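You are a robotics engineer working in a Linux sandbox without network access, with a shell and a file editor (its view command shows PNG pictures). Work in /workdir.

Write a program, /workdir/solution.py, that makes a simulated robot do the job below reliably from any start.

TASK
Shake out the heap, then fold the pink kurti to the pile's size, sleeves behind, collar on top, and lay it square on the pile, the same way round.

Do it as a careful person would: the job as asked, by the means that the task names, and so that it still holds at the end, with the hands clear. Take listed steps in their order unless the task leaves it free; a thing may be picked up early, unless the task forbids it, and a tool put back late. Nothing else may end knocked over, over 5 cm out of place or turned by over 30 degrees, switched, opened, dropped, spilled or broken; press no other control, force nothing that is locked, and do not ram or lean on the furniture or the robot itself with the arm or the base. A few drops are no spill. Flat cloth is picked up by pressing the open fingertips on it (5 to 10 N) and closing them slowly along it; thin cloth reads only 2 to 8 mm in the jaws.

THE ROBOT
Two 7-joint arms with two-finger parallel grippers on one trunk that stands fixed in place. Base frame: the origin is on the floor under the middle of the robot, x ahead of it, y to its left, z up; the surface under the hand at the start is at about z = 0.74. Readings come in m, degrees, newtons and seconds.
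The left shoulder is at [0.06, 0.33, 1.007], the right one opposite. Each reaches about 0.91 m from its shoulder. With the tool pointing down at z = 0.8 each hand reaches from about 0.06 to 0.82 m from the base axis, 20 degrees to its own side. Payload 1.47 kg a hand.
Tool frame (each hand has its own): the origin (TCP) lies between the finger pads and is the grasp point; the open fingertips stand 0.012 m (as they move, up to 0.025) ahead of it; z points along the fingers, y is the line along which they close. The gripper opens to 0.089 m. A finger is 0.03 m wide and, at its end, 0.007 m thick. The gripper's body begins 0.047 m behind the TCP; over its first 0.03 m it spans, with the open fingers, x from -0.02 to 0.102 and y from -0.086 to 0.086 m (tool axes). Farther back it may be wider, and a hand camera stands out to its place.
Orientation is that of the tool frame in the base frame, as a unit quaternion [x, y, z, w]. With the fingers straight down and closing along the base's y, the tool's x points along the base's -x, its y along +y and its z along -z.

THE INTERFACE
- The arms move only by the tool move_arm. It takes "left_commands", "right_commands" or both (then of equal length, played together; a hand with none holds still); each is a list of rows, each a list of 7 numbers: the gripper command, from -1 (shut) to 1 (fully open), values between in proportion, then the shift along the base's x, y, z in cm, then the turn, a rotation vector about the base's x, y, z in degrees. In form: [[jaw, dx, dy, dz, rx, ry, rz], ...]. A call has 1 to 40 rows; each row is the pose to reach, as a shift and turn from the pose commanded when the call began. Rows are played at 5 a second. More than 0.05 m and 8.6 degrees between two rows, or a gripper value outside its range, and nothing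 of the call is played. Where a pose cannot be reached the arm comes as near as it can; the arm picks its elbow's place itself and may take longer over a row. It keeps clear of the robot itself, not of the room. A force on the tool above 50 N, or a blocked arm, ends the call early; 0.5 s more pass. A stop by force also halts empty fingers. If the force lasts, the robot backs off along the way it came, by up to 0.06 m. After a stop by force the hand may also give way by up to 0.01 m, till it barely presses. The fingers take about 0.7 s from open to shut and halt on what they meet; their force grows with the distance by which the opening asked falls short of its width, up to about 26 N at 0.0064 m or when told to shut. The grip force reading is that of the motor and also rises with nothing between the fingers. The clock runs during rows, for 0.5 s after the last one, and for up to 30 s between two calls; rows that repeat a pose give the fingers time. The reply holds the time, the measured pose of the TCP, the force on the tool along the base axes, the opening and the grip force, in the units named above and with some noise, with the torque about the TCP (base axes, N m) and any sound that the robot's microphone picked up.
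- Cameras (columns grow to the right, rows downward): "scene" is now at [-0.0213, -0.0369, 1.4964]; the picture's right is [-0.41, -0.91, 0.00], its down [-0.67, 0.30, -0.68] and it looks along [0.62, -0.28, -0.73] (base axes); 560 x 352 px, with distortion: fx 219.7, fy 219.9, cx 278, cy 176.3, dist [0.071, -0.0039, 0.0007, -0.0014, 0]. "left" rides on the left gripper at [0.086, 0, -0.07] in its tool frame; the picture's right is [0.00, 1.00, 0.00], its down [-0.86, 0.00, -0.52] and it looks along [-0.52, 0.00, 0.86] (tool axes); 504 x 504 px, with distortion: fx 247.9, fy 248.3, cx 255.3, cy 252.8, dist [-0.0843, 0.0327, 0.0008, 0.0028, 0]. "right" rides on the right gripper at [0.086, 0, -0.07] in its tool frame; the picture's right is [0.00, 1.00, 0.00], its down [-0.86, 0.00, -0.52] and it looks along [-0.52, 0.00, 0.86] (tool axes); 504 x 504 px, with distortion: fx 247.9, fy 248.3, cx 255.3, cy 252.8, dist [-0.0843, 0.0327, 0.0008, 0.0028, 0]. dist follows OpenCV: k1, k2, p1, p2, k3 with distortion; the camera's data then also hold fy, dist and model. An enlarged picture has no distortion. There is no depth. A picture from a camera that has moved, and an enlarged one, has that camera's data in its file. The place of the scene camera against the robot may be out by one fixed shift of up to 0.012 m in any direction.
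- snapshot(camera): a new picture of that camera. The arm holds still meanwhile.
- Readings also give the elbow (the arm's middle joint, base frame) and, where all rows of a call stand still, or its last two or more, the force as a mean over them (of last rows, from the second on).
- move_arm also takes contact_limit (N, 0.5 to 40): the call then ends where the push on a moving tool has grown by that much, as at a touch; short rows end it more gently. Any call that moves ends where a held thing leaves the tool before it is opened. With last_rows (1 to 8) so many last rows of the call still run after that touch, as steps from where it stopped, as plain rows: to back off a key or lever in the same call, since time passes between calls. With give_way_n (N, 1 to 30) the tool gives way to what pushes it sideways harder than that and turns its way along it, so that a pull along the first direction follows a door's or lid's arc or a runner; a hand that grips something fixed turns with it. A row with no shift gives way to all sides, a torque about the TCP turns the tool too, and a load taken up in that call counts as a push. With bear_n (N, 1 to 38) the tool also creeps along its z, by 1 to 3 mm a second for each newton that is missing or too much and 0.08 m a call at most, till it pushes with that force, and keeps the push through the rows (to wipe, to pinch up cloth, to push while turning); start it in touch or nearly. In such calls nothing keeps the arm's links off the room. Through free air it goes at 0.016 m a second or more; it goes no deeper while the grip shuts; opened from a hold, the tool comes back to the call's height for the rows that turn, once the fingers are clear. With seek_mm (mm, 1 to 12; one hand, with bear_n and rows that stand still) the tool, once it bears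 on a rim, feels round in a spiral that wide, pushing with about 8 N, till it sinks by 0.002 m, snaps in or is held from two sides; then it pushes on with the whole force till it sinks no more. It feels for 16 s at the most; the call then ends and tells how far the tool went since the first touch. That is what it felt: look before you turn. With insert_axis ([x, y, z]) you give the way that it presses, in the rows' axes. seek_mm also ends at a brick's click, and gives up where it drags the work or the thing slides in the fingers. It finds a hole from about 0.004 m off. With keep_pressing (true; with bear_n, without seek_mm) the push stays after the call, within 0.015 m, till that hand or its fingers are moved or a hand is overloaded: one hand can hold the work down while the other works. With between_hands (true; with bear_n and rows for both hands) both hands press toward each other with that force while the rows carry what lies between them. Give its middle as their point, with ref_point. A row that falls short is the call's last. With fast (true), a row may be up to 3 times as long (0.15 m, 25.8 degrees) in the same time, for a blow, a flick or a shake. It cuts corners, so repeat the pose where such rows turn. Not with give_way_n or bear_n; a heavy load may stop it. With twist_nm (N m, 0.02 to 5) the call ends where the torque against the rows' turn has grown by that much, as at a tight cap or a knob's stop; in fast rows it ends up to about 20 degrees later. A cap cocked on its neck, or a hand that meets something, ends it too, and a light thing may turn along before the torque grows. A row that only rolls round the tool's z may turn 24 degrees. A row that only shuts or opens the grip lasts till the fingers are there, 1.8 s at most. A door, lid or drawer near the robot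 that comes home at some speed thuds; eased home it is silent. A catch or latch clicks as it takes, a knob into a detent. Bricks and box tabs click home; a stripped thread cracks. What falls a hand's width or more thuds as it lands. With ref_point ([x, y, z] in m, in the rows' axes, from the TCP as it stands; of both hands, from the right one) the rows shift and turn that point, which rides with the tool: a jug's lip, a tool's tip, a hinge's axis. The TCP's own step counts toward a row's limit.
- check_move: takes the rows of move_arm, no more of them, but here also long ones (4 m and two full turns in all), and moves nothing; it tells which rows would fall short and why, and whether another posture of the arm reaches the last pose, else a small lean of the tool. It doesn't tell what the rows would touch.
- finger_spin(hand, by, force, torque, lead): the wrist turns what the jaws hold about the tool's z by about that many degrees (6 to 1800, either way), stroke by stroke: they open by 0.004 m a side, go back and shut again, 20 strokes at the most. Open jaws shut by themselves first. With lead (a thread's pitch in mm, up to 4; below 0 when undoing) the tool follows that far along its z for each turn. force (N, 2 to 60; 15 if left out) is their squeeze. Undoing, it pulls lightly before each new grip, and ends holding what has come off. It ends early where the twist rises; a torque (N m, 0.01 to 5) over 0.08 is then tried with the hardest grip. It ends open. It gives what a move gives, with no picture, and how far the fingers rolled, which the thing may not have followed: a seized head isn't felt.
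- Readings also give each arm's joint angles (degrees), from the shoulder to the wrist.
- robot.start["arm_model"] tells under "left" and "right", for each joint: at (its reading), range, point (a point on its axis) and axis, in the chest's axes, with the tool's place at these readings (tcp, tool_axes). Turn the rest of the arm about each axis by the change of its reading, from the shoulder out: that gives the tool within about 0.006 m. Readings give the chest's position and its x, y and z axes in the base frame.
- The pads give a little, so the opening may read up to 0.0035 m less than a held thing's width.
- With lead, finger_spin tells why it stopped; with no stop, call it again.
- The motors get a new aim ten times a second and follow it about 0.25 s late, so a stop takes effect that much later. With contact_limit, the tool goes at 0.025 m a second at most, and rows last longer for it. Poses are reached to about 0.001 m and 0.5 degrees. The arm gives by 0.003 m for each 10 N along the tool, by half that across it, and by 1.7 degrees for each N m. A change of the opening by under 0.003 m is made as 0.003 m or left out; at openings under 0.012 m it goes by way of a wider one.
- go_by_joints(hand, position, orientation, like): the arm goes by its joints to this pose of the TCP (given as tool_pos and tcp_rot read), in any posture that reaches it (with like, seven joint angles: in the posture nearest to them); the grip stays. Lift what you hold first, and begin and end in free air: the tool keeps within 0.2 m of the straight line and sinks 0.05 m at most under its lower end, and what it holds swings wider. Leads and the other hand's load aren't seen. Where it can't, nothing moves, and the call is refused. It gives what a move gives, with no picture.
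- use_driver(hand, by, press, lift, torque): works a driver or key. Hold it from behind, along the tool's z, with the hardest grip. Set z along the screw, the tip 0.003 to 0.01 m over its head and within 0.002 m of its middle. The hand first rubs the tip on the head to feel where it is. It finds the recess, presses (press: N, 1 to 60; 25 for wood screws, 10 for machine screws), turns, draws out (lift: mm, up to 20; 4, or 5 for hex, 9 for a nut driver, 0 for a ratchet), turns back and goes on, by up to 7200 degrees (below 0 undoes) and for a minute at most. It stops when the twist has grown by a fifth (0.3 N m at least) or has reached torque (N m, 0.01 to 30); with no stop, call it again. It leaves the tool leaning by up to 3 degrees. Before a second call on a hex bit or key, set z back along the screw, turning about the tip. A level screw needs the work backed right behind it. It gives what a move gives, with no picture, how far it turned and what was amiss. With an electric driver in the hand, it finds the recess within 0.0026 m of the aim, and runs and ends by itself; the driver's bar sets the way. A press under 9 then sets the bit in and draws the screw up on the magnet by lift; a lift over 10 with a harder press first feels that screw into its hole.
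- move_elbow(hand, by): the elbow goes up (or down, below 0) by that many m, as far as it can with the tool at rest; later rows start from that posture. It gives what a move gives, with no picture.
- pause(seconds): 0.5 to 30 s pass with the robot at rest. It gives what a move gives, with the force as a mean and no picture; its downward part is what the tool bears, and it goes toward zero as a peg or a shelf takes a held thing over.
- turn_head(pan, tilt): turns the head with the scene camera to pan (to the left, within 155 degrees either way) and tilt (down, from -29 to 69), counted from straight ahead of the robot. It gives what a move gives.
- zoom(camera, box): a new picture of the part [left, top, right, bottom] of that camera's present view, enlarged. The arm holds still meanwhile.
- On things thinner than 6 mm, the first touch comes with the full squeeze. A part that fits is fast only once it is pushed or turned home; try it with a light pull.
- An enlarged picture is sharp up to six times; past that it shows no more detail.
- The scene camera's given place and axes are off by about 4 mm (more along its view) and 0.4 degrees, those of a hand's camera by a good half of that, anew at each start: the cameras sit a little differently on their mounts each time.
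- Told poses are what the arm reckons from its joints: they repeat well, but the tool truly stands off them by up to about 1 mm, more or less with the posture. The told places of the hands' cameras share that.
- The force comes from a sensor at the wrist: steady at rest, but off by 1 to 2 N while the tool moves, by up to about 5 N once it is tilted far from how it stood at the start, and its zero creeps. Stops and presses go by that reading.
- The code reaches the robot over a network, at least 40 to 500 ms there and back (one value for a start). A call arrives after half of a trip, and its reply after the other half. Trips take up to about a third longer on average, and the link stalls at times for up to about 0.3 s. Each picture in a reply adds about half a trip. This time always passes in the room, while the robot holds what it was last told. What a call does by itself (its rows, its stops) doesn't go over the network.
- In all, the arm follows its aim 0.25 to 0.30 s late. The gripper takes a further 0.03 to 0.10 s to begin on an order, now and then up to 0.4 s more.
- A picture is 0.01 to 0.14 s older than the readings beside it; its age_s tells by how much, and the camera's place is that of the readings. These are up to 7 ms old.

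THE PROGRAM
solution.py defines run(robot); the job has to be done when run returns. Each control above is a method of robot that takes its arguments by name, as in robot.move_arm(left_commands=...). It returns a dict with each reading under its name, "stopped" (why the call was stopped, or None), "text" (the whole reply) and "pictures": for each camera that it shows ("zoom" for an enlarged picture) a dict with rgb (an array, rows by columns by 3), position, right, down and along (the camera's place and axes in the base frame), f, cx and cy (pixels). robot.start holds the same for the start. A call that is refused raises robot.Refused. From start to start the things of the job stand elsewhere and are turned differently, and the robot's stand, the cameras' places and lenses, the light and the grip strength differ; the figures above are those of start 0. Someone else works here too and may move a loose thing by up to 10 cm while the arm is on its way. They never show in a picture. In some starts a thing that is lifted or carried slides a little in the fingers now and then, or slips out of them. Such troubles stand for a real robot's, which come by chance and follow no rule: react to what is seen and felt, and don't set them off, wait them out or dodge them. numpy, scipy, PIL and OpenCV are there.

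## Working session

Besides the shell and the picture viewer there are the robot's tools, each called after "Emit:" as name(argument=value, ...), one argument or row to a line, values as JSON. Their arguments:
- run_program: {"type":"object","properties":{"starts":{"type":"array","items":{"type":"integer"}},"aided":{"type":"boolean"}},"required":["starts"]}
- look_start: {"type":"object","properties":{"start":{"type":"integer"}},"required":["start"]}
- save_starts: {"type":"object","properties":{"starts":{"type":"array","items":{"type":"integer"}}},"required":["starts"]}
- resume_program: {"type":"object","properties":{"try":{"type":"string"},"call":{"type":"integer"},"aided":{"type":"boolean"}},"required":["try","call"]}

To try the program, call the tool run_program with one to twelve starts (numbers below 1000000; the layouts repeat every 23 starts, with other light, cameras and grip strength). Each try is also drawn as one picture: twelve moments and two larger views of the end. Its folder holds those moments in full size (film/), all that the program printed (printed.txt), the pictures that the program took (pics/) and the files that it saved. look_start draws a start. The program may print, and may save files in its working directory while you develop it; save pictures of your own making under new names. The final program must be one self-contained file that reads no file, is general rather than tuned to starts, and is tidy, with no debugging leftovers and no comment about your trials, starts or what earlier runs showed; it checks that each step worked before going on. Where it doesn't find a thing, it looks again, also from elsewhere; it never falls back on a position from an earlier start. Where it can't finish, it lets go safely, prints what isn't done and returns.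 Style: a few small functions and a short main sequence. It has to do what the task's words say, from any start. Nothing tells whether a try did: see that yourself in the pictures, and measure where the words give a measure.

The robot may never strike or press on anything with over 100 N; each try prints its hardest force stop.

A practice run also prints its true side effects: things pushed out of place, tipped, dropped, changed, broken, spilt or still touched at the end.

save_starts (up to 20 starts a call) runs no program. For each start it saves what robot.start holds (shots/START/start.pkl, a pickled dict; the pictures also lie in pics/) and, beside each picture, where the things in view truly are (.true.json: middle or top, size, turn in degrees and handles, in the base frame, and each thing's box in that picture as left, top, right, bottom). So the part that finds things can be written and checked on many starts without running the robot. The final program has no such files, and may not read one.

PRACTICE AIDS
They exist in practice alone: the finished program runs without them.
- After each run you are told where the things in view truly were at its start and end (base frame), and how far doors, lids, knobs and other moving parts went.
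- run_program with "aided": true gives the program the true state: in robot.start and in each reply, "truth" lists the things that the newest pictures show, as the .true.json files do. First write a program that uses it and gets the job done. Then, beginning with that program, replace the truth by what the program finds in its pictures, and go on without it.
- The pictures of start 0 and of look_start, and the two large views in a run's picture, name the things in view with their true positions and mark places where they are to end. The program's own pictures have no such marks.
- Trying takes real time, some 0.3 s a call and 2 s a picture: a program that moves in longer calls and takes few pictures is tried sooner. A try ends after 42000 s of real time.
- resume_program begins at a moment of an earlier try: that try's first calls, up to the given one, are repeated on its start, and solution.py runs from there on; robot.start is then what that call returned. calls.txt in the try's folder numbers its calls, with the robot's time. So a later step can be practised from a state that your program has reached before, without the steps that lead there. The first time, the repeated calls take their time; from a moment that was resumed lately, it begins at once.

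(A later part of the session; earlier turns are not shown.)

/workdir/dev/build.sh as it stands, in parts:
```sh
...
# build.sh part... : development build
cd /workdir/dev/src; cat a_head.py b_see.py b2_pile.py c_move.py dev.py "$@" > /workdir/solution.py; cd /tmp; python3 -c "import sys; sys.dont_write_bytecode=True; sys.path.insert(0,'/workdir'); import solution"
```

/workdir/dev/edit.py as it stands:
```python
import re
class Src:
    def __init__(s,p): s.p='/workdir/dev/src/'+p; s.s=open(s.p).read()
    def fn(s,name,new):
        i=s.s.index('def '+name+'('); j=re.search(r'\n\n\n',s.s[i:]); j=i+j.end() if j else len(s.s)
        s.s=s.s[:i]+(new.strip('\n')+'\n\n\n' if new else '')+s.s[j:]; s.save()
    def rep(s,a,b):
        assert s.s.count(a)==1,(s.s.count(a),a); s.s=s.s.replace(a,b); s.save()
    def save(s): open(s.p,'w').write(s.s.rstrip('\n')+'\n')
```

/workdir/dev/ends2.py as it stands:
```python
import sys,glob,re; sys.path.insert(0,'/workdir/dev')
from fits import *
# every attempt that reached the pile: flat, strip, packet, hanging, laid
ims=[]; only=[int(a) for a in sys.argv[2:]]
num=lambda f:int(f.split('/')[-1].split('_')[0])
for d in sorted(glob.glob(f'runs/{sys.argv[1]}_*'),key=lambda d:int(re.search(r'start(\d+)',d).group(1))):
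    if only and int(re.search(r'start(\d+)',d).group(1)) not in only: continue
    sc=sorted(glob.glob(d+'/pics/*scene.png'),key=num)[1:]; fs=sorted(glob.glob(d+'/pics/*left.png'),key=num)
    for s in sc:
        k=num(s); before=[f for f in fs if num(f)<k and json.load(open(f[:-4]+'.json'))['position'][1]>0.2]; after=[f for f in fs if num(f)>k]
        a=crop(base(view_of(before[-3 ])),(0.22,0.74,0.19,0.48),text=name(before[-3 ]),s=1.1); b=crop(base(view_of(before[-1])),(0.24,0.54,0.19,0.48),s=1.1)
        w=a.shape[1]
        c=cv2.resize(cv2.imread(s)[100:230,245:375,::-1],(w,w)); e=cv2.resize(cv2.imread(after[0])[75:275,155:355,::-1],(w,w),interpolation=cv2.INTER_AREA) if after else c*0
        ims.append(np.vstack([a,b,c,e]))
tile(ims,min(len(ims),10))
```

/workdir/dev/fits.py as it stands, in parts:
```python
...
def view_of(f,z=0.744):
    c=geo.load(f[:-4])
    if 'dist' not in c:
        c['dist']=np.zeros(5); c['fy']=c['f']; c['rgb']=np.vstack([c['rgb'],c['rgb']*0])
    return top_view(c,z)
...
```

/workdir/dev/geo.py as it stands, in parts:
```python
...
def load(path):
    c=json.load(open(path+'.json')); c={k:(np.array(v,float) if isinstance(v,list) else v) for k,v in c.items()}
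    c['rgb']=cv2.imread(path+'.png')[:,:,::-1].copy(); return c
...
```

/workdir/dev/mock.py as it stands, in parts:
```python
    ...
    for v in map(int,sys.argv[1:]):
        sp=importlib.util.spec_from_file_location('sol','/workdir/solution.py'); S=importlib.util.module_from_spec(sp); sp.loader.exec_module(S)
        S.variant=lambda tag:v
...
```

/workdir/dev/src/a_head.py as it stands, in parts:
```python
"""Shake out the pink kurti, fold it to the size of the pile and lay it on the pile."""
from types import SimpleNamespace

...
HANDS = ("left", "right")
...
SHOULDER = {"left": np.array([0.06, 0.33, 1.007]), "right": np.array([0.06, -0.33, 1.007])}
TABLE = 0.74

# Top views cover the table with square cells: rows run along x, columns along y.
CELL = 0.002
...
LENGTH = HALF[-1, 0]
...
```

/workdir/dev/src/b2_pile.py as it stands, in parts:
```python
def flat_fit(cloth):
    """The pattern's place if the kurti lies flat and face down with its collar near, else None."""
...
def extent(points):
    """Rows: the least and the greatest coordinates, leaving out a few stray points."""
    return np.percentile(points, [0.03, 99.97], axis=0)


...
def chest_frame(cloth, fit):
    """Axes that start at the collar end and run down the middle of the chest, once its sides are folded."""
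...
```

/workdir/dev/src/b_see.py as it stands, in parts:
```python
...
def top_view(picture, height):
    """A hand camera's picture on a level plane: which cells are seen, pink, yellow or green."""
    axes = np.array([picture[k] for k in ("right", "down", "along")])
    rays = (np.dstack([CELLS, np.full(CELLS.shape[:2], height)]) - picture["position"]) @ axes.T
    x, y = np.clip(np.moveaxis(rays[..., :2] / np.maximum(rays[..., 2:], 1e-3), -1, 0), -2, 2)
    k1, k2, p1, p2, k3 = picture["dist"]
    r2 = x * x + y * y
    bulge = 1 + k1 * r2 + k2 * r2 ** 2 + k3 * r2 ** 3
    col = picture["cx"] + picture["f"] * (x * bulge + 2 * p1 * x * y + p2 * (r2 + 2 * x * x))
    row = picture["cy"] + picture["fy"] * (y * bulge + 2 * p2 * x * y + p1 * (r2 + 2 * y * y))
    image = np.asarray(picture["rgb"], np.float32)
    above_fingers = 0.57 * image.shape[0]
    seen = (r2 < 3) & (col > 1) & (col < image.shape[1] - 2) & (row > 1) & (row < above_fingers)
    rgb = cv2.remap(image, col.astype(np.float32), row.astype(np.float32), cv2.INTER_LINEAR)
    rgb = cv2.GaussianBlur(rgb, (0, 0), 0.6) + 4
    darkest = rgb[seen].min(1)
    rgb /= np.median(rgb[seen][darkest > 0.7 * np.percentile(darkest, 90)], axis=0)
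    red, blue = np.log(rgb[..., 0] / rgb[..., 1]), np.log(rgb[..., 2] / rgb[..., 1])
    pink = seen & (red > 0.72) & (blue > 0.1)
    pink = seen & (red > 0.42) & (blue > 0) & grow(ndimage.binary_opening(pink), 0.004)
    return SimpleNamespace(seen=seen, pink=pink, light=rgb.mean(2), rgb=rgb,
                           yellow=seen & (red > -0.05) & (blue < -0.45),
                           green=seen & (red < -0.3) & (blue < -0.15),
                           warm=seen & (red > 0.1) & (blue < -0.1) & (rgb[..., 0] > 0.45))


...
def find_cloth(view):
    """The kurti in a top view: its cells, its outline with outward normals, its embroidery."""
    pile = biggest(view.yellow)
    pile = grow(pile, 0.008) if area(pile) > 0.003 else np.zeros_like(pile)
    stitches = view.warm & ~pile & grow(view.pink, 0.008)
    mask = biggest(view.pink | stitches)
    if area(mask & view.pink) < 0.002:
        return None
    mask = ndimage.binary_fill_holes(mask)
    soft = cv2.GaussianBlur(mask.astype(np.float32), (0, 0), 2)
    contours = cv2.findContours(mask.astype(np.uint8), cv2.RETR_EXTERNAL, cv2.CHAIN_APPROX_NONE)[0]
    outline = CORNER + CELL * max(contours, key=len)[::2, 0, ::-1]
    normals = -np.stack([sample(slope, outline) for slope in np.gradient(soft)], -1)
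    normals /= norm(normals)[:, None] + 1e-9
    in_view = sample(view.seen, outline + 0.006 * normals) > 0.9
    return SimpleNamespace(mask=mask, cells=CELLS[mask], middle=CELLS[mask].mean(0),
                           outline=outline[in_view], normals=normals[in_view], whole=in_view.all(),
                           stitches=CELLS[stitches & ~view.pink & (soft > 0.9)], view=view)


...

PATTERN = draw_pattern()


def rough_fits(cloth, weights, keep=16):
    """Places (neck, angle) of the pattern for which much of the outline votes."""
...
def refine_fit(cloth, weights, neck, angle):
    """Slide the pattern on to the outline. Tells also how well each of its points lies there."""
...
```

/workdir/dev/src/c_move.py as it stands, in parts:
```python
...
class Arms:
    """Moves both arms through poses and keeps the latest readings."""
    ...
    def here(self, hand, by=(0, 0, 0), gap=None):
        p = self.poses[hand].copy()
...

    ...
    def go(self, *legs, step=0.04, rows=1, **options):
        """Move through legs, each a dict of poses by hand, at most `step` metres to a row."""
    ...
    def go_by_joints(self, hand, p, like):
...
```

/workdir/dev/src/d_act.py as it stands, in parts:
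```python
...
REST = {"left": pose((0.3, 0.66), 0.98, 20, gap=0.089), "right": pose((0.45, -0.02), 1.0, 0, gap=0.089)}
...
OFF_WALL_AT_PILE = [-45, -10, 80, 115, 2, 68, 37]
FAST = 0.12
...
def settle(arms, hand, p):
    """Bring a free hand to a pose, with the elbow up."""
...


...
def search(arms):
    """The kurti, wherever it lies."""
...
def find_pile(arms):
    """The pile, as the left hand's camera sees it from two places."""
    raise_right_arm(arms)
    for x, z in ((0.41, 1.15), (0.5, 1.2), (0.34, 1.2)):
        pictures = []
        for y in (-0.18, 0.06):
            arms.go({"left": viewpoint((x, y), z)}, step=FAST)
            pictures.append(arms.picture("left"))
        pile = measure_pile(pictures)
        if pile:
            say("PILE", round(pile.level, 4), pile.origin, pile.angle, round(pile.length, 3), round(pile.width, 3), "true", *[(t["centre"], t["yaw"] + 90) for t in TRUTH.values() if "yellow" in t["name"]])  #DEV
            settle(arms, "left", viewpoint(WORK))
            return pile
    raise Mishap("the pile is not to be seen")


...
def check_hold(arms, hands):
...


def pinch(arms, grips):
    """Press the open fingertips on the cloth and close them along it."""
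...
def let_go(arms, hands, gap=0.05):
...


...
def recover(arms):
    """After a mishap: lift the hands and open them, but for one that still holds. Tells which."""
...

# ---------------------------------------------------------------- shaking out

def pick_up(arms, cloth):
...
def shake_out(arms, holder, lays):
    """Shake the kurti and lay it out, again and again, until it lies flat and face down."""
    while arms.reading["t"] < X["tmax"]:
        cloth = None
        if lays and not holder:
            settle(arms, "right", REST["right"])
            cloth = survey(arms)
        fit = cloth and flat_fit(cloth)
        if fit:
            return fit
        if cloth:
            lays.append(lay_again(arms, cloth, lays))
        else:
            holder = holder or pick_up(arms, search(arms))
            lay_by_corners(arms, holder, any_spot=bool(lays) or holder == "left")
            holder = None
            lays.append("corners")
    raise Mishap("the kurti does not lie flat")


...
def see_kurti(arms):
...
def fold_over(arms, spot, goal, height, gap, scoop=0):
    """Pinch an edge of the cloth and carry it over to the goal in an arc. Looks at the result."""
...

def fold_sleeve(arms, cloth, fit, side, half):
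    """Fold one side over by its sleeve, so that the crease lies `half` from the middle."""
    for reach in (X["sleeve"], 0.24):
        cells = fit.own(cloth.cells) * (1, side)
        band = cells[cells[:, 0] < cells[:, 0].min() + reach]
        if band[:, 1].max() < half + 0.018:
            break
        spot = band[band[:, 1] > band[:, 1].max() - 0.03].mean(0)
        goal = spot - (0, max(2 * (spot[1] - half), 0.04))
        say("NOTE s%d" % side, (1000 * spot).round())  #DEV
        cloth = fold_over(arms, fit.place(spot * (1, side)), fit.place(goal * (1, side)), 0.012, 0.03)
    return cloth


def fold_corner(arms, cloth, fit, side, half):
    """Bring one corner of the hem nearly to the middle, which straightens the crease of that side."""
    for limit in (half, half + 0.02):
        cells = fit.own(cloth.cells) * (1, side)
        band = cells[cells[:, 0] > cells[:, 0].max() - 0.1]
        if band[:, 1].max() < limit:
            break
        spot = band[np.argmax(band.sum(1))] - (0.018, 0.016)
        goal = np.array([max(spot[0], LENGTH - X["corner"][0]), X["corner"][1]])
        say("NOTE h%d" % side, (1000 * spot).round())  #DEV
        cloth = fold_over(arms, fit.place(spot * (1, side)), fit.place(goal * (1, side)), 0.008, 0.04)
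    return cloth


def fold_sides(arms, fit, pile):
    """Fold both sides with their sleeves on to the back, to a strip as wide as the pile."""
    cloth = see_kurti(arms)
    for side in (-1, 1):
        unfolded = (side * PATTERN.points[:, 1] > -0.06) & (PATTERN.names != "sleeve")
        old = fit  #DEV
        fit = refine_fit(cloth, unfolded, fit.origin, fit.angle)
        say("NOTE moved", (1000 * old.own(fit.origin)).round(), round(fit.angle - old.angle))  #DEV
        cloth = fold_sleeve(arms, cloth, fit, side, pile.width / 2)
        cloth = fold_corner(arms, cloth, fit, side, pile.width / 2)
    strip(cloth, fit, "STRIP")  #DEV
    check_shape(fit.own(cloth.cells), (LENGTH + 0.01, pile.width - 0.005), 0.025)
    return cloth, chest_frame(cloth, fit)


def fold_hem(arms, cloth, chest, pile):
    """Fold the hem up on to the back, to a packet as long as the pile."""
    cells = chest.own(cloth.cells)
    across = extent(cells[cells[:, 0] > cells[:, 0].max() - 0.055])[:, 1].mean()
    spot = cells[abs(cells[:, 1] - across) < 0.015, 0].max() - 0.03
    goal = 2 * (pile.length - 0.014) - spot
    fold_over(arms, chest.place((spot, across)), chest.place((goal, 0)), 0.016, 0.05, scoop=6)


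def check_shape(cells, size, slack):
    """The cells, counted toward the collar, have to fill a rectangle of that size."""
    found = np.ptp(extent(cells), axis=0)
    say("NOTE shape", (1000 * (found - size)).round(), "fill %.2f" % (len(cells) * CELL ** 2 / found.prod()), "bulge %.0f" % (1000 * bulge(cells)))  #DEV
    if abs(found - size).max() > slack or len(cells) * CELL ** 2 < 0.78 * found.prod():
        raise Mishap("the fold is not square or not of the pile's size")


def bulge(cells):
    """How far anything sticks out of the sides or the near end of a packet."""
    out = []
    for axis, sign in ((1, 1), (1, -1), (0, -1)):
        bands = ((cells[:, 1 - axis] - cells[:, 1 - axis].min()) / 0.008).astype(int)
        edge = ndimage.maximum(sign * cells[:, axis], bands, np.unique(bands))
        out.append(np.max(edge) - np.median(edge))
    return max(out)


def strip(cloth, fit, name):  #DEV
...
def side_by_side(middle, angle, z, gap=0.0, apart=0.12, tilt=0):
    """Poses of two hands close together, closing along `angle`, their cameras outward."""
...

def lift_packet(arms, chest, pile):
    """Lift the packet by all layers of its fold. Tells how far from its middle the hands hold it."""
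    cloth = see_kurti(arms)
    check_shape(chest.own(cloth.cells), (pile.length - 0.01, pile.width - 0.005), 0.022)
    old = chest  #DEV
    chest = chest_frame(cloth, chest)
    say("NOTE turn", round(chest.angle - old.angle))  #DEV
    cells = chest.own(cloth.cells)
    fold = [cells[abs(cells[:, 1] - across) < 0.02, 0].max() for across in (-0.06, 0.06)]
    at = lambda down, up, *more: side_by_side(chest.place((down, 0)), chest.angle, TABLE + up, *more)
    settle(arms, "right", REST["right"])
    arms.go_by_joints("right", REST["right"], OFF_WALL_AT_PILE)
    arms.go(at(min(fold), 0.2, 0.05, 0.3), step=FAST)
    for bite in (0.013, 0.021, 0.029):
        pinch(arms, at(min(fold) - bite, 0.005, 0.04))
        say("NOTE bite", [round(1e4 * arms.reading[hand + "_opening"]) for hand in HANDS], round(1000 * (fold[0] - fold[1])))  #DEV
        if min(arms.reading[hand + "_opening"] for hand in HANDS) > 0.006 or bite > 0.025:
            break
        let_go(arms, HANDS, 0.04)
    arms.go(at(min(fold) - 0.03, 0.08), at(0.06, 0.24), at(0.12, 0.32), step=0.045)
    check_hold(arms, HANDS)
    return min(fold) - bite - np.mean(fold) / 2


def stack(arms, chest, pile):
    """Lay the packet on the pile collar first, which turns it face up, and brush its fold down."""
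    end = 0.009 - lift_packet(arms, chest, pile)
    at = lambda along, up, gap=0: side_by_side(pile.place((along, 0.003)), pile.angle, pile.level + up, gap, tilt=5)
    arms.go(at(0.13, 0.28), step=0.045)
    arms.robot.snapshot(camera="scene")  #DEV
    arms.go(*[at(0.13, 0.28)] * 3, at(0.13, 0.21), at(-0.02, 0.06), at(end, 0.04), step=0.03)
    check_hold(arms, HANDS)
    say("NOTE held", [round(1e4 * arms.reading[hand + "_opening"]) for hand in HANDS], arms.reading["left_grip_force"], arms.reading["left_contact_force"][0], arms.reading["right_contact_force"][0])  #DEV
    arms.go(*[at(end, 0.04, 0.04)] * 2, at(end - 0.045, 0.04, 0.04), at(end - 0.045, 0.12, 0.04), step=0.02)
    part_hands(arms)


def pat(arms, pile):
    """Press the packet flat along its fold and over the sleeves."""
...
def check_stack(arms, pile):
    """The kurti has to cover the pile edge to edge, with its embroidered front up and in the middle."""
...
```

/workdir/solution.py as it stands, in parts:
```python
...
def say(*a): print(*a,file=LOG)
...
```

```bash
cd /workdir; python3 dev/b2.py 022; python3 dev/ends2.py 022
```

```text
S1 corner:(0.022,0.022),sleeve:0.17,tmax:200  [corners c.33 140 U h.95 -10 U] moved [-1 -12] 3 s-1 [104 168] h-1 [367 141] moved [2 18] -5 s1 [105 161] h1 [377 133] 
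        -87 95 | -82 91 | -80 88 | -76 84 | -68 79 | -61 86 [6 -4] f.87 b11 [13 -3] f.90 b11 turn 0 bite [80, 88] 5 held [68, 88] 17.2 .7 .3 
       end [9 -20 -2 -8] a.005 top .81 .794 [-12 -9] f.93 b7 <291 the kurti is not square on the pile>
    
S3 corner:(0.022,0.012),sleeve:0.24,tmax:200  [corners c.37 -160 U h.94 -10 U] moved [-1 -13] 3 s-1 [114 168] h-1 [353 145] moved [8 10] -3 s1 [116 168] h1 [366 140] 
        -78 98 | -78 93 | -78 85 | -80 80 | -78 72 | -73 69 [-2 -7] f.89 b14 [10 -9] f.88 b17 turn 1 bite [84, 80] 3 held [71, 76] 16.5 .0 .3 
       end [10 -14 2 -8] a.006 top .81 .793 [-5 -6] f.91 b8 DONE
S6 corner:(0.022,0.012),sleeve:0.17,tmax:200  [corners c.95 134 U h.59 177 d] [cuffs c.26 136 U h.94 -12 U] moved [- -9] 4 s-1 [114 186] h-1 [346 144] moved [8 -3] -1 s1 [115 174] h1 [363 147] 
        -75 88 | -75 85 | -78 80 | -74 75 | -70 70 | -65 74 [ -18] f.90 b11 [16 -17] f.86 b23 turn 2 bite [77, 90] 11 held [32, 83] 28.0 .6 .3 
       end [8 - 7 -11] a.006 top .818 .796 [8 -4] f.84 b13 DONE
S7 corner:(0.034,0.022),sleeve:0.17,tmax:200  [corners c.28 -165 U h.51 33 d] [apex c.49 -142 U h.58 175 d] [cuffs c.30 -148 U h.95 2 U] moved [-1 -14] 4 s-1 [100 153] s-1 [188 98] h-1 [339 142] moved [3 4] -4 s1 [120 182] h1 [365 138] 
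        -90 90 | -89 87 | -83 87 | -75 87 | -65 85 | -59 81 [- -1] f.88 b16 [-2 ] f.89 b11 turn 0 bite [76, 76] -1 held [61, 65] 7.9 .3 -.5 
       end [2 -8 6 -1] a.004 top .812 .794 [-6 4] f.89 b10 DONE
S8 corner:(0.022,0.022),sleeve:0.24,tmax:200  [corners c.35 140 U h.94 -9 U] moved [-2 -7] 2 s-1 [109 176] h-1 [361 152] moved [2 13] -4 s1 [121 157] h1 [378 136] 
        -86 95 | -83 91 | -81 87 | -74 82 | -67 78 | -61 82 [5 -3] f.86 b12 [4 -4] f.90 b8 turn 0 bite [77, 84] 5 held [66, 73] 22.4 .7 -.3 
       end [5 -8 6 -8] a.005 top .813 .795 [-3 -3] f.89 b9 DONE
S9 corner:(0.022,0.012),sleeve:0.14,tmax:200  [corners c.36 -162 U h.93 -10 U] moved [-2 -6] 3 s-1 [92 169] h-1 [362 151] moved [6 3] -3 s1 [92 165] h1 [367 141] 
        -79 96 | -76 91 | -69 84 | -59 76 | -50 69 | -38 84 [-6 -11] f.80 b17 [3 -12] f.90 b14 turn -1 bite [60, 79] 8 bite [65, 67] 8 held [60, 65] 11.4 .6 .0 
       end [-7 16 -7 12] a.019 top .817 .794 [9 5] f.76 b18 <290 the fold is not square or not of the pile's size>
    
S11 corner:(0.034,0.012),sleeve:0.14,tmax:200  [corners c.96 134 U h.56 176 d] [cuffs c.25 140 d h.94 -12 U] moved [-1 -11] 4 s-1 [94 174] h-1 [364 146] moved [5 8] -5 s1 [94 163] h1 [367 140] 
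        -78 84 | -77 83 | -72 81 | -64 78 | -58 74 | -49 72 [-1 -24] f.89 b10 [1 -20] f.92 b9 turn -1 bite [65, 72] 5 held [43, 67] 27.8 .0 -.1 
       end [  4 -10] a.004 top .816 .795 [1 -7] f.87 b10 DONE
S12 corner:(0.034,0.012),sleeve:0.17,tmax:200  [corners c.36 141 U h.94 -9 U] moved [-1 -11] 3 s-1 [107 180] h-1 [358 147] moved [3 7] -4 s1 [102 161] h1 [371 143] 
        -83 91 | -78 91 | -75 92 | -67 90 | -62 81 | -53 72 [2 -9] f.88 b11 [4 -9] f.90 b12 turn 0 bite [80, 72] 4 held [72, 67] 10.7 .4 .1 
       end [9 -11 12 -10] a.005 top .811 .794 [-2 2] f.86 b12 DONE
S14 corner:(0.034,0.022),sleeve:0.24,tmax:200  [corners c.44 -157 U h.94 -4 U] moved [-1 -10] 3 s-1 [110 177] h-1 [352 148] moved [4 19] -6 s1 [113 164] h1 [363 143] 
        -89 86 | -85 87 | -80 88 | -78 89 | -75 85 | -70 83 [4 -6] f.91 b12 [3 -8] f.92 b11 turn 2 bite [77, 77] -2 held [65, 72] 6.5 -.2 .4 
       end [-6 3 10 -] a.005 top .809 .794 [-3 10] f.89 b12 DONE
S16 corner:(0.034,0.022),sleeve:0.14,tmax:200  [corners c.39 -160 U h.94 -9 U] moved [- -3] 1 s-1 [105 200] h-1 [368 138] moved [3 6] -2 s1 [87 164] h1 [371 141] 
        -88 91 | -88 93 | -86 90 | -82 86 | -78 82 | -71 80 [ -4] f.91 b12 [ -2] f.92 b8 turn 1 bite [69, 84] 1 held [52, 76] 27.7 .8 .3 
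       end [-2 -1 20 18] a.002 top .812 .792 [-3 38] f.85 b14 <277 the fold is not square or not of the pile's size>
    
S17 corner:(0.022,0.022),sleeve:0.14,tmax:200  [corners c.30 141 U h.93 -9 U] moved [-1 -5] 2 s-1 [96 166] h-1 [368 146] moved [9 -5] -1 s1 [90 164] h1 [368 144] 
        -74 92 | -76 87 | -79 82 | -76 79 | -68 73 | -63 84 [-4 -13] f.89 b13 [-1 -12] f.90 b12 turn -3 bite [75, 81] 10 held [65, 81] 6.6 1.1 .3 
       end [6 -7 4 -8] a.013 top .814 .794 [-1 -5] f.88 b12 DONE
S21 corner:(0.034,0.012),sleeve:0.24,tmax:200  [corners c.36 -163 U h.93 -12 U] moved [ -24] 6 s-1 [109 170] h-1 [345 149] moved [8 26] -7 s1 [108 172] h1 [363 151] 
        -102 95 | -91 92 | -79 90 | -66 87 | -50 82 | -34 88 [4 11] f.79 b27 [1 10] f.87 b10 turn 3 bite [71, 77] 10 held [56, 71] 3.3 .4 .3 
       end [-10 5 6 6] a.000 top .814 .794 [-5 11] f.87 b12 DONE
```

View /workdir/viz/a.png

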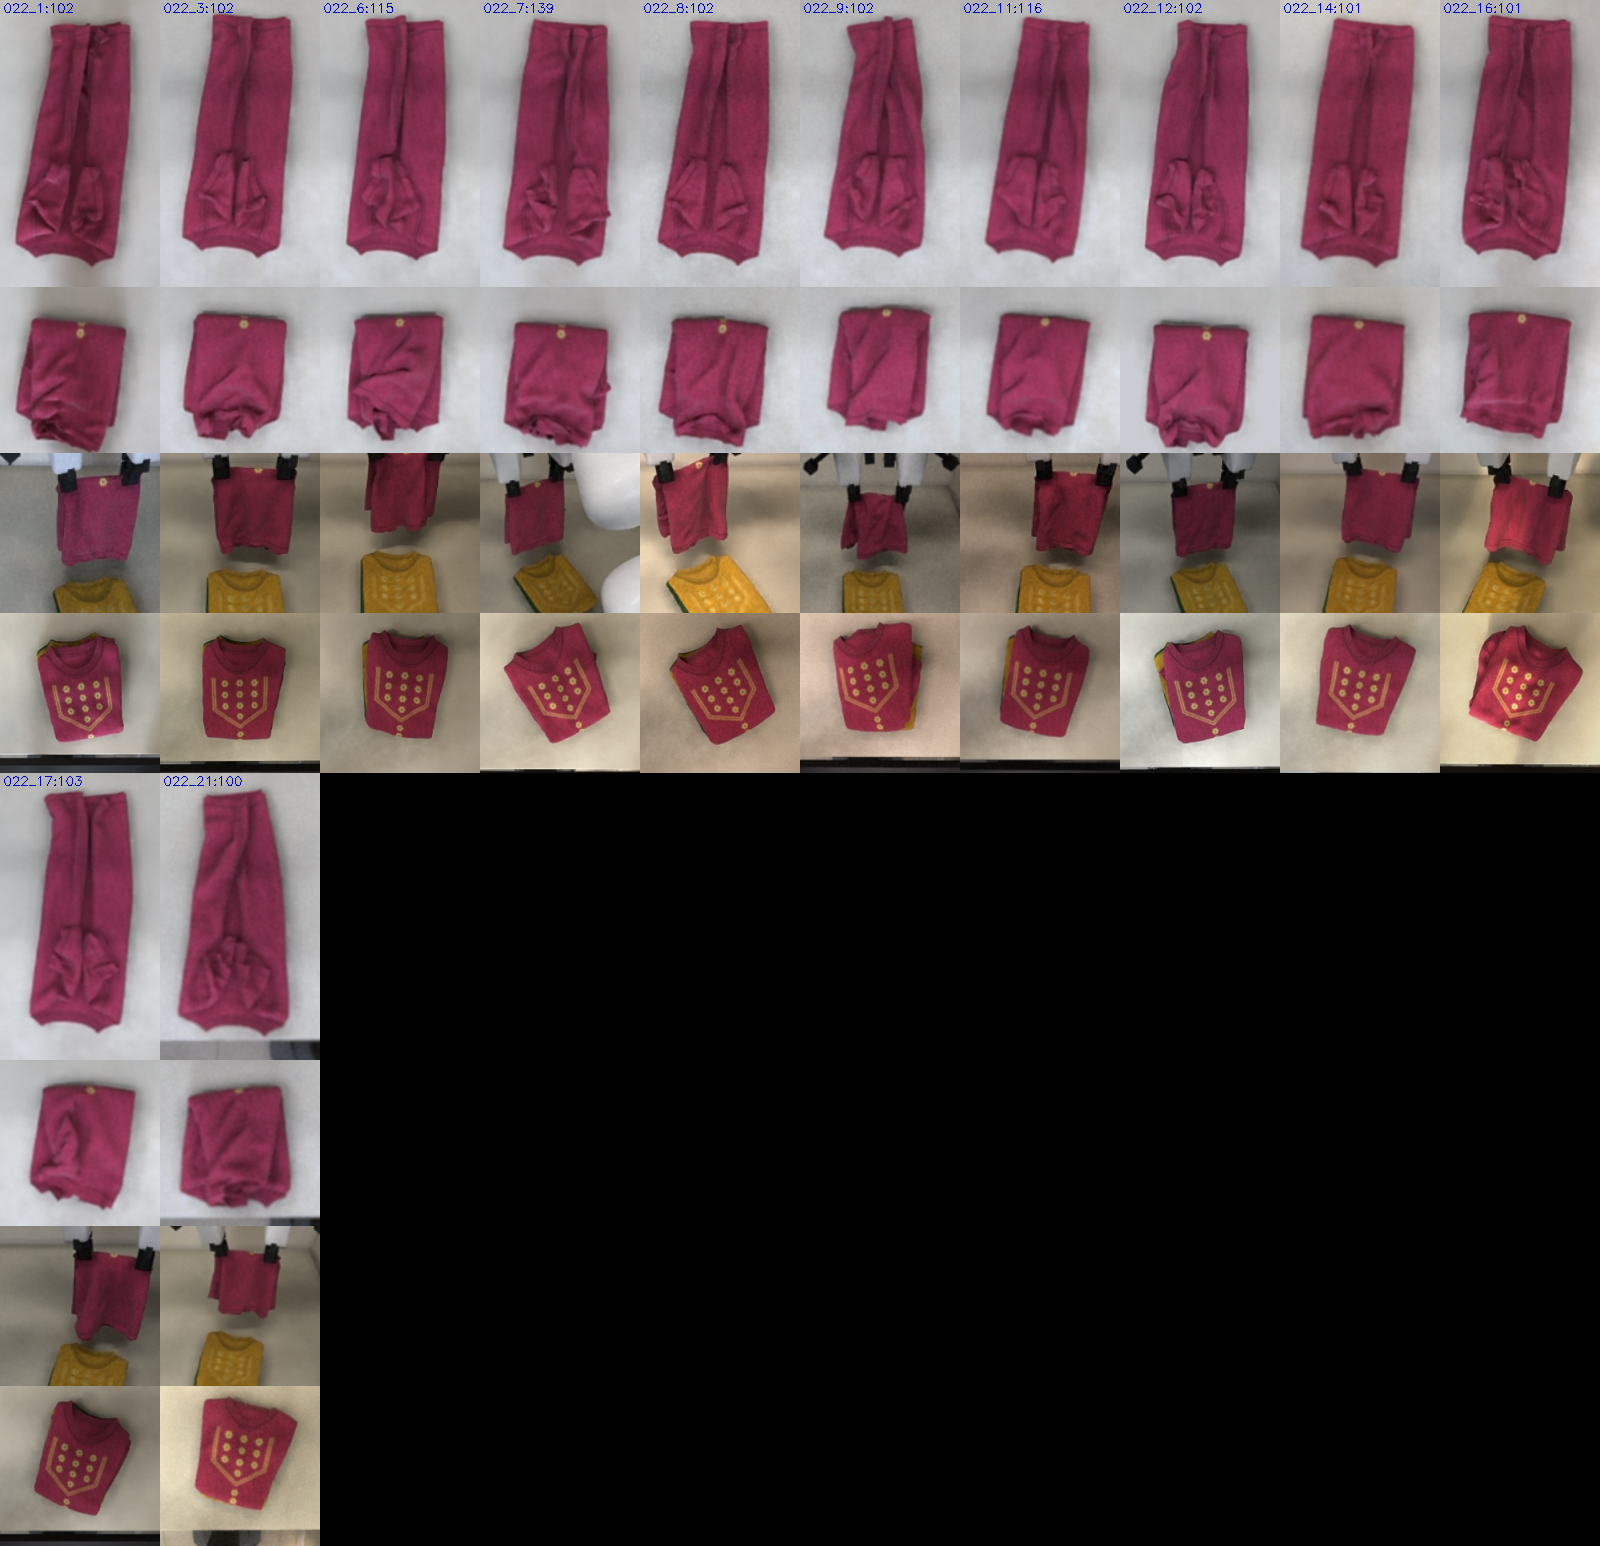

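```bash
cd /workdir; cat > dev/shift.py <<'E'
import sys,glob,re; sys.path.insert(0,'/workdir/dev')
from fits import *; say=lambda *a:0; exec(open("/workdir/dev/src/b2_pile.py").read())
num=lambda f:int(f.split('/')[-1].split('_')[0])
for d in sorted(glob.glob(f'runs/{sys.argv[1]}_*'),key=lambda d:int(re.search(r'start(\d+)',d).group(1))):
    sc=sorted(glob.glob(d+'/pics/*scene.png'),key=num)[1:]
    if not sc: continue
    fs=[f for f in sorted(glob.glob(d+'/pics/*left.png'),key=num) if num(f)<num(sc[0]) and json.load(open(f[:-4]+".json"))["position"][1]>0.2][-7:-2]
    cs=[find_cloth(view_of(f)) for f in fs]; f0=flat_fit(cs[0]); out=[]
    if not f0: continue
    P=PATTERN.points; N=PATTERN.names; w=(P[:,1]>-0.06)&(N!='sleeve')
    b=refine_fit(cs[0],w,f0.origin,f0.angle); c0=f0.own(cs[0].cells)
    for c in cs[1:3]:
        f=refine_fit(c,w,b.origin,b.angle); out.append((1000*b.own(f.origin)).round().astype(int).tolist()+[round(float(f.angle-b.angle),1)])
    prof=lambda c,ds:' '.join('%d/%d'%tuple(1000*extent(c[abs(c[:,0]-x)<0.005])[:,1]) for x in ds)
    print(d[9:],re.findall(r"corner': (\(.*?\))",open(d+'/log.txt').read()),out,'flat',prof(c0,(0.22,0.3,0.4)),'strip',prof(f0.own(cs[-1].cells),(0.05,0.2,0.3,0.4)))
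E
python3 dev/shift.py 022; for s in 6 11 16 9; do echo "== $s"; grep -A3 -E "^\[(stack|pinch<lift_packet|lift_packet)" runs/022_start$s/log.txt | grep -E "^    [lr] " | sed -E 's/.* w ([0-9.e-]+) ([0-9.]+) q.*/\1/' | tr '\n' ' ' | cut -c1-330; echo; done; grep -A2 "pinch<lift_packet" runs/022_start6/log.txt | tail -2 | cut -c1-150
```

```text
start1 ['(0.022, 0.022)'] [[-3, -7, 1.1], [2, -6, 0.6]] flat -159/159 -157/156 -149/144 strip -80/98 -82/85 -79/75 -69/74
start3 ['(0.022, 0.012)'] [[-2, -4, 0.4], [8, -10, 3.2]] flat -158/159 -155/155 -139/143 strip -77/97 -77/86 -77/80 -69/71
start6 ['(0.022, 0.012)'] [[-2, -7, 1.4], [9, -16, 4.9]] flat -159/156 -150/156 -134/145 strip -84/78 -79/78 -69/77 -54/83
start8 ['(0.022, 0.022)'] [[-4, -3, 0.1], [1, -4, 0.1]] flat -159/159 -155/157 -148/148 strip -82/98 -83/83 -77/73 -70/70
start9 ['(0.022, 0.012)'] [[-3, -1, -0.1], [7, -7, 1.0]] flat -158/156 -154/155 -140/150 strip -82/92 -74/78 -62/68 -42/78
start11 ['(0.034, 0.012)'] [[-1, -4, 0.7], [5, -6, 0.2]] flat -158/157 -152/156 -130/145 strip -81/80 -78/74 -70/67 -60/60
start12 ['(0.034, 0.012)'] [[-1, -10, 1.3], [3, -11, 1.5]] flat -157/158 -154/156 -138/145 strip -87/85 -81/85 -73/81 -60/63
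start14 ['(0.034, 0.022)'] [[0, 0, 0.1], [3, -3, 0.8]] flat -157/159 -155/155 -142/140 strip -82/91 -80/86 -81/83 -76/72
start16 ['(0.034, 0.022)'] [[0, 0, -0.0], [3, 0, 0.3]] flat -157/156 -156/156 -153/151 strip -84/92 -85/89 -80/83 -71/77
start17 ['(0.022, 0.022)'] [[-2, -6, 1.2], [10, -16, 3.9]] flat -157/157 -156/153 -144/138 strip -80/83 -82/76 -78/74 -62/82
start21 ['(0.034, 0.012)'] [[-2, -4, 0.8], [6, -6, 2.0]] flat -159/158 -151/156 -131/149 strip -99/97 -76/91 -59/86 -31/88
== 6
0.0496 0.0506 0.0397 0.04 0.0397 0.04 0.0077 0.009 0.0051 0.0083 0.0035 0.008 0.0032 0.0083 0.0403 0.0403 

== 11
0.0504 0.0496 0.0404 0.0396 0.0404 0.0396 0.0065 0.0072 0.0043 0.0067 0.0043 0.0067 0.0043 0.0067 0.0396 0.0396 

== 16
0.0504 0.0504 0.0405 0.04 0.0405 0.04 0.0069 0.0084 0.006 0.0076 0.0052 0.0076 0.0052 0.0076 0.0405 0.0396 

== 9
0.0497 0.0504 0.0403 0.0403 0.0403 0.0403 0.006 0.0079 0.0396 0.0396 0.0396 0.0396 0.0065 0.0067 0.006 0.0065 0.006 0.0065 0.006 0.0065 0.0401 0.0403 

    l [ 0.471  0.396  0.753 86.028 -0.431 -3.066  0.   ] err [ 1  0 -3] F [0.8, -0.1, 6.8] w 0.0077 10.5 q [2, 12, -12, 139, 11, 30, 67] el [0.17 0.34
    r [  0.462   0.276   0.753 -93.742   3.688   8.488   0.   ] err [ 2  3 -3] F [-0.1, -1.0, 6.7] w 0.009 13.6 q [40, 63, 28, 61, -28, 53, 162] el [ 
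```

```bash
cd /workdir/dev; python3 - <<'E'
from edit import Src
h=Src('a_head.py')
h.rep('''TABLE = 0.74
''','''TABLE = 0.74
LAST_RETRY, LAST_LAY = 1100, 1800  # seconds on the robot's clock
''')
b=Src('b_see.py')
b.rep('''which cells are seen, pink, yellow or green.''','''which cells are seen, and their colours.''')
b.rep('''    return SimpleNamespace(seen=seen, pink=pink, light=rgb.mean(2), rgb=rgb,
                           yellow=seen & (red > -0.05) & (blue < -0.45),
                           green=seen & (red < -0.3) & (blue < -0.15),
''','''    return SimpleNamespace(seen=seen, pink=pink, yellow=seen & (red > -0.05) & (blue < -0.45),
                           rgb=rgb,  #DEV
''')
b.rep(''', view=view)''',')')
s=Src('d_act.py')
s.fn('fold_sleeve','''
def fold_sleeve(arms, cloth, fit, side, crease):
    """Fold one side over by its sleeve; once more if that still sticks out."""
    for _ in range(2):
        cells = fit.own(cloth.cells) * (1, side)
        chest = cells[cells[:, 0] < cells[:, 0].min() + 0.24]
        if chest[:, 1].max() < crease + 0.013:
            break
        spot = chest[chest[:, 1] > chest[:, 1].max() - 0.03].mean(0)
        goal = spot - (0, max(2 * (spot[1] - crease), 0.04))
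        say("NOTE s%d" % side, (1000 * spot).round())  #DEV
        cloth = fold_over(arms, fit.place(spot * (1, side)), fit.place(goal * (1, side)), 0.012, 0.03)
    return cloth
''')
s.fn('fold_corner','''
def fold_corner(arms, cloth, fit, side, crease):
    """Bring one corner of the hem nearly to the middle, which straightens the crease of that side."""
    for limit in (crease - 0.005, crease + 0.015):
        cells = fit.own(cloth.cells) * (1, side)
        hem = cells[cells[:, 0] > cells[:, 0].max() - 0.1]
        if hem[:, 1].max() < limit:
            break
        spot = hem[np.argmax(hem.sum(1))] - (0.018, 0.016)
        goal = np.array([max(spot[0], LENGTH - 0.034), 0.014])
        say("NOTE h%d" % side, (1000 * spot).round())  #DEV
        cloth = fold_over(arms, fit.place(spot * (1, side)), fit.place(goal * (1, side)), 0.008, 0.04)
    return cloth
''')
s.fn('fold_sides','''
def fold_sides(arms, fit, pile):
    """Fold both sides with their sleeves on to the back, to a strip as wide as the pile."""
    cloth = see_kurti(arms)
    for side in (-1, 1):
        cloth = fold_sleeve(arms, cloth, fit, side, pile.width / 2 + 0.005)
        cloth = fold_corner(arms, cloth, fit, side, pile.width / 2 + 0.005)
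    strip(cloth, fit, "STRIP")  #DEV
    check_shape(fit.own(cloth.cells), (LENGTH + 0.01, pile.width - 0.005), 0.025)
    return cloth, chest_frame(cloth, fit)
''')
s.rep('2 * (pile.length - 0.014) - spot','2 * (pile.length - 0.005) - spot')
s.fn('lift_packet','''
def lift_packet(arms, chest, pile):
    """Lift the packet by all layers of its fold. Tells how far from its middle the hands hold it."""
    cloth = see_kurti(arms)
    check_shape(chest.own(cloth.cells), (pile.length - 0.005, pile.width - 0.005), 0.022)
    chest = chest_frame(cloth, chest)
    cells = chest.own(cloth.cells)
    fold = np.mean([cells[abs(cells[:, 1] - across) < 0.02, 0].max() for across in (-0.06, 0.06)])
    at = lambda down, up, *more: side_by_side(chest.place((down, -0.004)), chest.angle, TABLE + up, *more)
    settle(arms, "right", REST["right"])
    arms.go_by_joints("right", REST["right"], OFF_WALL_AT_PILE)
    arms.go(at(fold, 0.2, 0.05, 0.3), step=FAST)
    held = fold - 0.015
    pinch(arms, at(held, 0.005, 0.05))
    say("NOTE bite", [round(1e4 * arms.reading[hand + "_opening"]) for hand in HANDS])  #DEV
    if min(arms.reading[hand + "_opening"] for hand in HANDS) < 0.005:  # not all layers yet
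        let_go(arms, HANDS)
        held -= 0.008
        pinch(arms, at(held, 0.005, 0.05))
    arms.go(at(fold - 0.033, 0.08), at(0.06, 0.24), at(0.12, 0.32), step=0.045)
    check_hold(arms, HANDS)
    return held - fold / 2
''')
s.rep('end = 0.009 - lift_packet','end = 0.01 - lift_packet')
s.rep('''*[at(end, 0.04, 0.04)] * 2, at(end - 0.045, 0.04, 0.04), at(end - 0.045, 0.12, 0.04)''','''*[at(end, 0.04, 0.05)] * 2, at(end - 0.045, 0.04, 0.05), at(end - 0.045, 0.12, 0.05)''')
s.rep('X["tmax"]','LAST_LAY')
s.rep('''        if pile:
''','''        if pile and abs(pile.angle) < 60:
''')
s.rep('"the pile is not to be seen"','"no pile is to be seen with its collar away from the robot"')
s.rep('"""The cells, counted toward the collar, have to fill a rectangle of that size."""','"""The cells have to fill a rectangle of that size."""')
s.rep('the sides or the near end of a packet','the sides or the fold of the packet on the pile')
s.rep('''# ---------------------------------------------------------------- shaking out
''','''def put_down(arms):
    """Lower what is still held, let go, and take the hands away."""
    holder = recover(arms)
    if holder:
        low = arms.here(holder)
        low[2] = TABLE + 0.08
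        arms.go({holder: low})
        let_go(arms, [holder])


# ---------------------------------------------------------------- shaking out
''')
E
cat > src/z_main.py <<'E'


# ---------------------------------------------------------------- the job

def do_job(arms, holder, lays):
    fit = shake_out(arms, holder, lays)
    pile = find_pile(arms)
    cloth, chest = fold_sides(arms, fit, pile)
    fold_hem(arms, cloth, chest, pile)
    pile = find_pile(arms)
    stack(arms, chest, pile)
    pat(arms, pile)
    check_stack(arms, pile)


def run(robot):
    arms, lays = Arms(robot), []
    for attempt in range(ATTEMPTS):
        try:
            do_job(arms, recover(arms) if attempt else None, lays)
            print("Done: the kurti lies folded on the pile.")
            return
        except (Mishap, robot.Refused) as trouble:
            print(f"At {arms.reading['t']:.0f} s: {trouble}")
            say("MISHAP", trouble)  #DEV
            if lays:
                lays.append("mishap")
            if arms.reading["t"] > LAST_RETRY and not any(map(arms.holds, HANDS)):
                break
    with suppress(Mishap, robot.Refused):
        put_down(arms)
    print("Not done: the kurti is not folded neatly on the pile.")
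E
python3 - <<'E'
import sys; sys.path.insert(0,'/workdir/dev')
from edit import Src
h=Src('a_head.py')
h.rep('from types import','from contextlib import suppress\nfrom types import')
h.rep('LAST_RETRY, LAST_LAY = 1100, 1800  # seconds on the robot\'s clock','ATTEMPTS = 15\nLAST_RETRY, LAST_LAY = 1200, 1800  # seconds on the robot\'s clock')
E
cat > final.sh <<'E'
#!/bin/bash
cd /workdir/dev/src; cat a_head.py b_see.py b2_pile.py c_move.py d_act.py z_main.py | grep -v '#DEV' | cat -s | python3 -c "
import sys,re
s=sys.stdin.read()
s=re.sub(r'\n\n(?=(def |class |# -----))','\n\n\n',s)
s=re.sub(r'(# -----[^\n]*(?:\n#[^\n]*)*)\n\n\n',r'\1\n\n',s)
s=s.replace('\n\nPATTERN = draw','\n\n\nPATTERN = draw')
open('/workdir/solution.py','w').write(s)"
cd /tmp; python3 -c "import sys; sys.dont_write_bytecode=True; sys.path.insert(0,'/workdir'); import solution"; python3 -m pyflakes /workdir/solution.py 2>/dev/null; grep -n -E "say\(|X\[|TRUTH|note\(|tshow" /workdir/solution.py; wc -l /workdir/solution.py
E
chmod +x final.sh; ./final.sh; awk 'length>110{print FILENAME": "FNR": "length}' /workdir/solution.py; sed -n '/looking round/,$p' /workdir/solution.py | sed -n '/folding and stacking/,$p'
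```

```text
861 /workdir/solution.py
/workdir/solution.py: 369: 114
/workdir/solution.py: 512: 118
/workdir/solution.py: 519: 114
/workdir/solution.py: 547: 120
/workdir/solution.py: 654: 111
/workdir/solution.py: 797: 116
# ---------------------------------------------------------------- folding and stacking

def see_kurti(arms):
    cloth = survey(arms)
    if not cloth:
        raise Mishap("the kurti is not to be seen")
    return cloth


def fold_over(arms, spot, goal, height, gap, scoop=0):
    """Pinch an edge of the cloth and carry it over to the goal in an arc. Looks at the result."""
    way = goal - spot
    grip = grip_pose("left", spot, heading(way), gap=gap)
    grip[4:6] += scoop * towards(heading(way))
    pinch(arms, {"left": grip})
    at = lambda share, rise: {"left": pose(spot + share * way, TABLE + height + rise * norm(way), grip[3])}
    arms.go(at(0.15, 0.25), at(0.5, 0.42), step=0.03)
    arms.go(at(0.85, 0.25), at(1, 0), step=0.03)
    let_go(arms, ["left"], 0.03)
    return see_kurti(arms)


def fold_sleeve(arms, cloth, fit, side, crease):
    """Fold one side over by its sleeve; once more if that still sticks out."""
    for _ in range(2):
        cells = fit.own(cloth.cells) * (1, side)
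        chest = cells[cells[:, 0] < cells[:, 0].min() + 0.24]
        if chest[:, 1].max() < crease + 0.013:
            break
        spot = chest[chest[:, 1] > chest[:, 1].max() - 0.03].mean(0)
        goal = spot - (0, max(2 * (spot[1] - crease), 0.04))
        cloth = fold_over(arms, fit.place(spot * (1, side)), fit.place(goal * (1, side)), 0.012, 0.03)
    return cloth


def fold_corner(arms, cloth, fit, side, crease):
    """Bring one corner of the hem nearly to the middle, which straightens the crease of that side."""
    for limit in (crease - 0.005, crease + 0.015):
        cells = fit.own(cloth.cells) * (1, side)
        hem = cells[cells[:, 0] > cells[:, 0].max() - 0.1]
        if hem[:, 1].max() < limit:
            break
        spot = hem[np.argmax(hem.sum(1))] - (0.018, 0.016)
        goal = np.array([max(spot[0], LENGTH - 0.034), 0.014])
        cloth = fold_over(arms, fit.place(spot * (1, side)), fit.place(goal * (1, side)), 0.008, 0.04)
    return cloth


def fold_sides(arms, fit, pile):
    """Fold both sides with their sleeves on to the back, to a strip as wide as the pile."""
    cloth = see_kurti(arms)
    for side in (-1, 1):
        cloth = fold_sleeve(arms, cloth, fit, side, pile.width / 2 + 0.005)
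        cloth = fold_corner(arms, cloth, fit, side, pile.width / 2 + 0.005)
    check_shape(fit.own(cloth.cells), (LENGTH + 0.01, pile.width - 0.005), 0.025)
    return cloth, chest_frame(cloth, fit)


def fold_hem(arms, cloth, chest, pile):
    """Fold the hem up on to the back, to a packet as long as the pile."""
    cells = chest.own(cloth.cells)
    across = extent(cells[cells[:, 0] > cells[:, 0].max() - 0.055])[:, 1].mean()
    spot = cells[abs(cells[:, 1] - across) < 0.015, 0].max() - 0.03
    goal = 2 * (pile.length - 0.005) - spot
    fold_over(arms, chest.place((spot, across)), chest.place((goal, 0)), 0.016, 0.05, scoop=6)


def check_shape(cells, size, slack):
    """The cells have to fill a rectangle of that size."""
    found = np.ptp(extent(cells), axis=0)
    if abs(found - size).max() > slack or len(cells) * CELL ** 2 < 0.78 * found.prod():
        raise Mishap("the fold is not square or not of the pile's size")


def bulge(cells):
    """How far anything sticks out of the sides or the fold of the packet on the pile."""
    out = []
    for axis, sign in ((1, 1), (1, -1), (0, -1)):
        bands = ((cells[:, 1 - axis] - cells[:, 1 - axis].min()) / 0.008).astype(int)
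        edge = ndimage.maximum(sign * cells[:, axis], bands, np.unique(bands))
        out.append(np.max(edge) - np.median(edge))
    return max(out)


def side_by_side(middle, angle, z, gap=0.0, apart=0.12, tilt=0):
    """Poses of two hands close together, closing along `angle`, their cameras outward."""
    left = towards(angle + 90)
    return {hand: pose(middle + SIDE[hand] * apart / 2 * left, z, min(angle + 90 * SIDE[hand], 100),
                       -(3 * SIDE[hand] + tilt) * left, gap) for hand in HANDS}


def lift_packet(arms, chest, pile):
    """Lift the packet by all layers of its fold. Tells how far from its middle the hands hold it."""
    cloth = see_kurti(arms)
    check_shape(chest.own(cloth.cells), (pile.length - 0.005, pile.width - 0.005), 0.022)
    chest = chest_frame(cloth, chest)
    cells = chest.own(cloth.cells)
    fold = np.mean([cells[abs(cells[:, 1] - across) < 0.02, 0].max() for across in (-0.06, 0.06)])
    at = lambda down, up, *more: side_by_side(chest.place((down, -0.004)), chest.angle, TABLE + up, *more)
    settle(arms, "right", REST["right"])
    arms.go_by_joints("right", REST["right"], OFF_WALL_AT_PILE)
    arms.go(at(fold, 0.2, 0.05, 0.3), step=FAST)
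    held = fold - 0.015
    pinch(arms, at(held, 0.005, 0.05))
    if min(arms.reading[hand + "_opening"] for hand in HANDS) < 0.005:  # not all layers yet
        let_go(arms, HANDS)
        held -= 0.008
        pinch(arms, at(held, 0.005, 0.05))
    arms.go(at(fold - 0.033, 0.08), at(0.06, 0.24), at(0.12, 0.32), step=0.045)
    check_hold(arms, HANDS)
    return held - fold / 2


def stack(arms, chest, pile):
    """Lay the packet on the pile collar first, which turns it face up, and brush its fold down."""
    end = 0.01 - lift_packet(arms, chest, pile)
    at = lambda along, up, gap=0: side_by_side(pile.place((along, 0.003)), pile.angle, pile.level + up, gap, tilt=5)
    arms.go(at(0.13, 0.28), step=0.045)
    arms.go(*[at(0.13, 0.28)] * 3, at(0.13, 0.21), at(-0.02, 0.06), at(end, 0.04), step=0.03)
    check_hold(arms, HANDS)
    arms.go(*[at(end, 0.04, 0.05)] * 2, at(end - 0.045, 0.04, 0.05), at(end - 0.045, 0.12, 0.05), step=0.02)
    part_hands(arms)


def pat(arms, pile):
    """Press the packet flat along its fold and over the sleeves."""
    raise_right_arm(arms)
    for along in (-0.095, -0.06, 0.03):
        for across in (-0.022, 0.022):
            above = {"left": pose(pile.place((along, across)), pile.level + 0.065, pile.angle, gap=0.089)}
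            arms.go(raised(above, 0.02), above, step=FAST)
            arms.go(raised(above, -0.07), contact_limit=8)
            arms.go(above)


def check_stack(arms, pile):
    """The kurti has to cover the pile edge to edge, with its embroidered front up and in the middle."""
    arms.go({"left": viewpoint(pile.origin, 1.17)}, step=FAST)
    view = arms.look("left", pile.level + 0.02)
    mask = ndimage.binary_fill_holes(biggest(view.pink))
    stitches = view.warm & ndimage.binary_erosion(mask, iterations=3)
    if area(mask) < 0.02 or stitches.sum() < 30:
        raise Mishap("the kurti is not face up on the pile")
    cells = pile.own(CELLS[mask])
    overhang = extent(cells) * [[-1], [1]] - np.array([pile.length, pile.width]) / 2
    aside = pile.own(CELLS[stitches])[:, 1].mean() - extent(cells)[:, 1].mean()
    check_shape(cells, (pile.length, pile.width), 0.022)
    if (overhang.max() > 0.015 or overhang.min() < -0.02 or bulge(cells) > 0.014 or abs(aside) > 0.018
            or area(view.yellow & ~grow(mask, 0.024)) > 0.0004):
        raise Mishap("the kurti is not square on the pile")


# ---------------------------------------------------------------- the job

def do_job(arms, holder, lays):
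    fit = shake_out(arms, holder, lays)
    pile = find_pile(arms)
    cloth, chest = fold_sides(arms, fit, pile)
    fold_hem(arms, cloth, chest, pile)
    pile = find_pile(arms)
    stack(arms, chest, pile)
    pat(arms, pile)
    check_stack(arms, pile)


def run(robot):
    arms, lays = Arms(robot), []
    for attempt in range(ATTEMPTS):
        try:
            do_job(arms, recover(arms) if attempt else None, lays)
            print("Done: the kurti lies folded on the pile.")
            return
        except (Mishap, robot.Refused) as trouble:
            print(f"At {arms.reading['t']:.0f} s: {trouble}")
            if lays:
                lays.append("mishap")
            if arms.reading["t"] > LAST_RETRY and not any(map(arms.holds, HANDS)):
                break
    with suppress(Mishap, robot.Refused):
        put_down(arms)
    print("Not done: the kurti is not folded neatly on the pile.")
```

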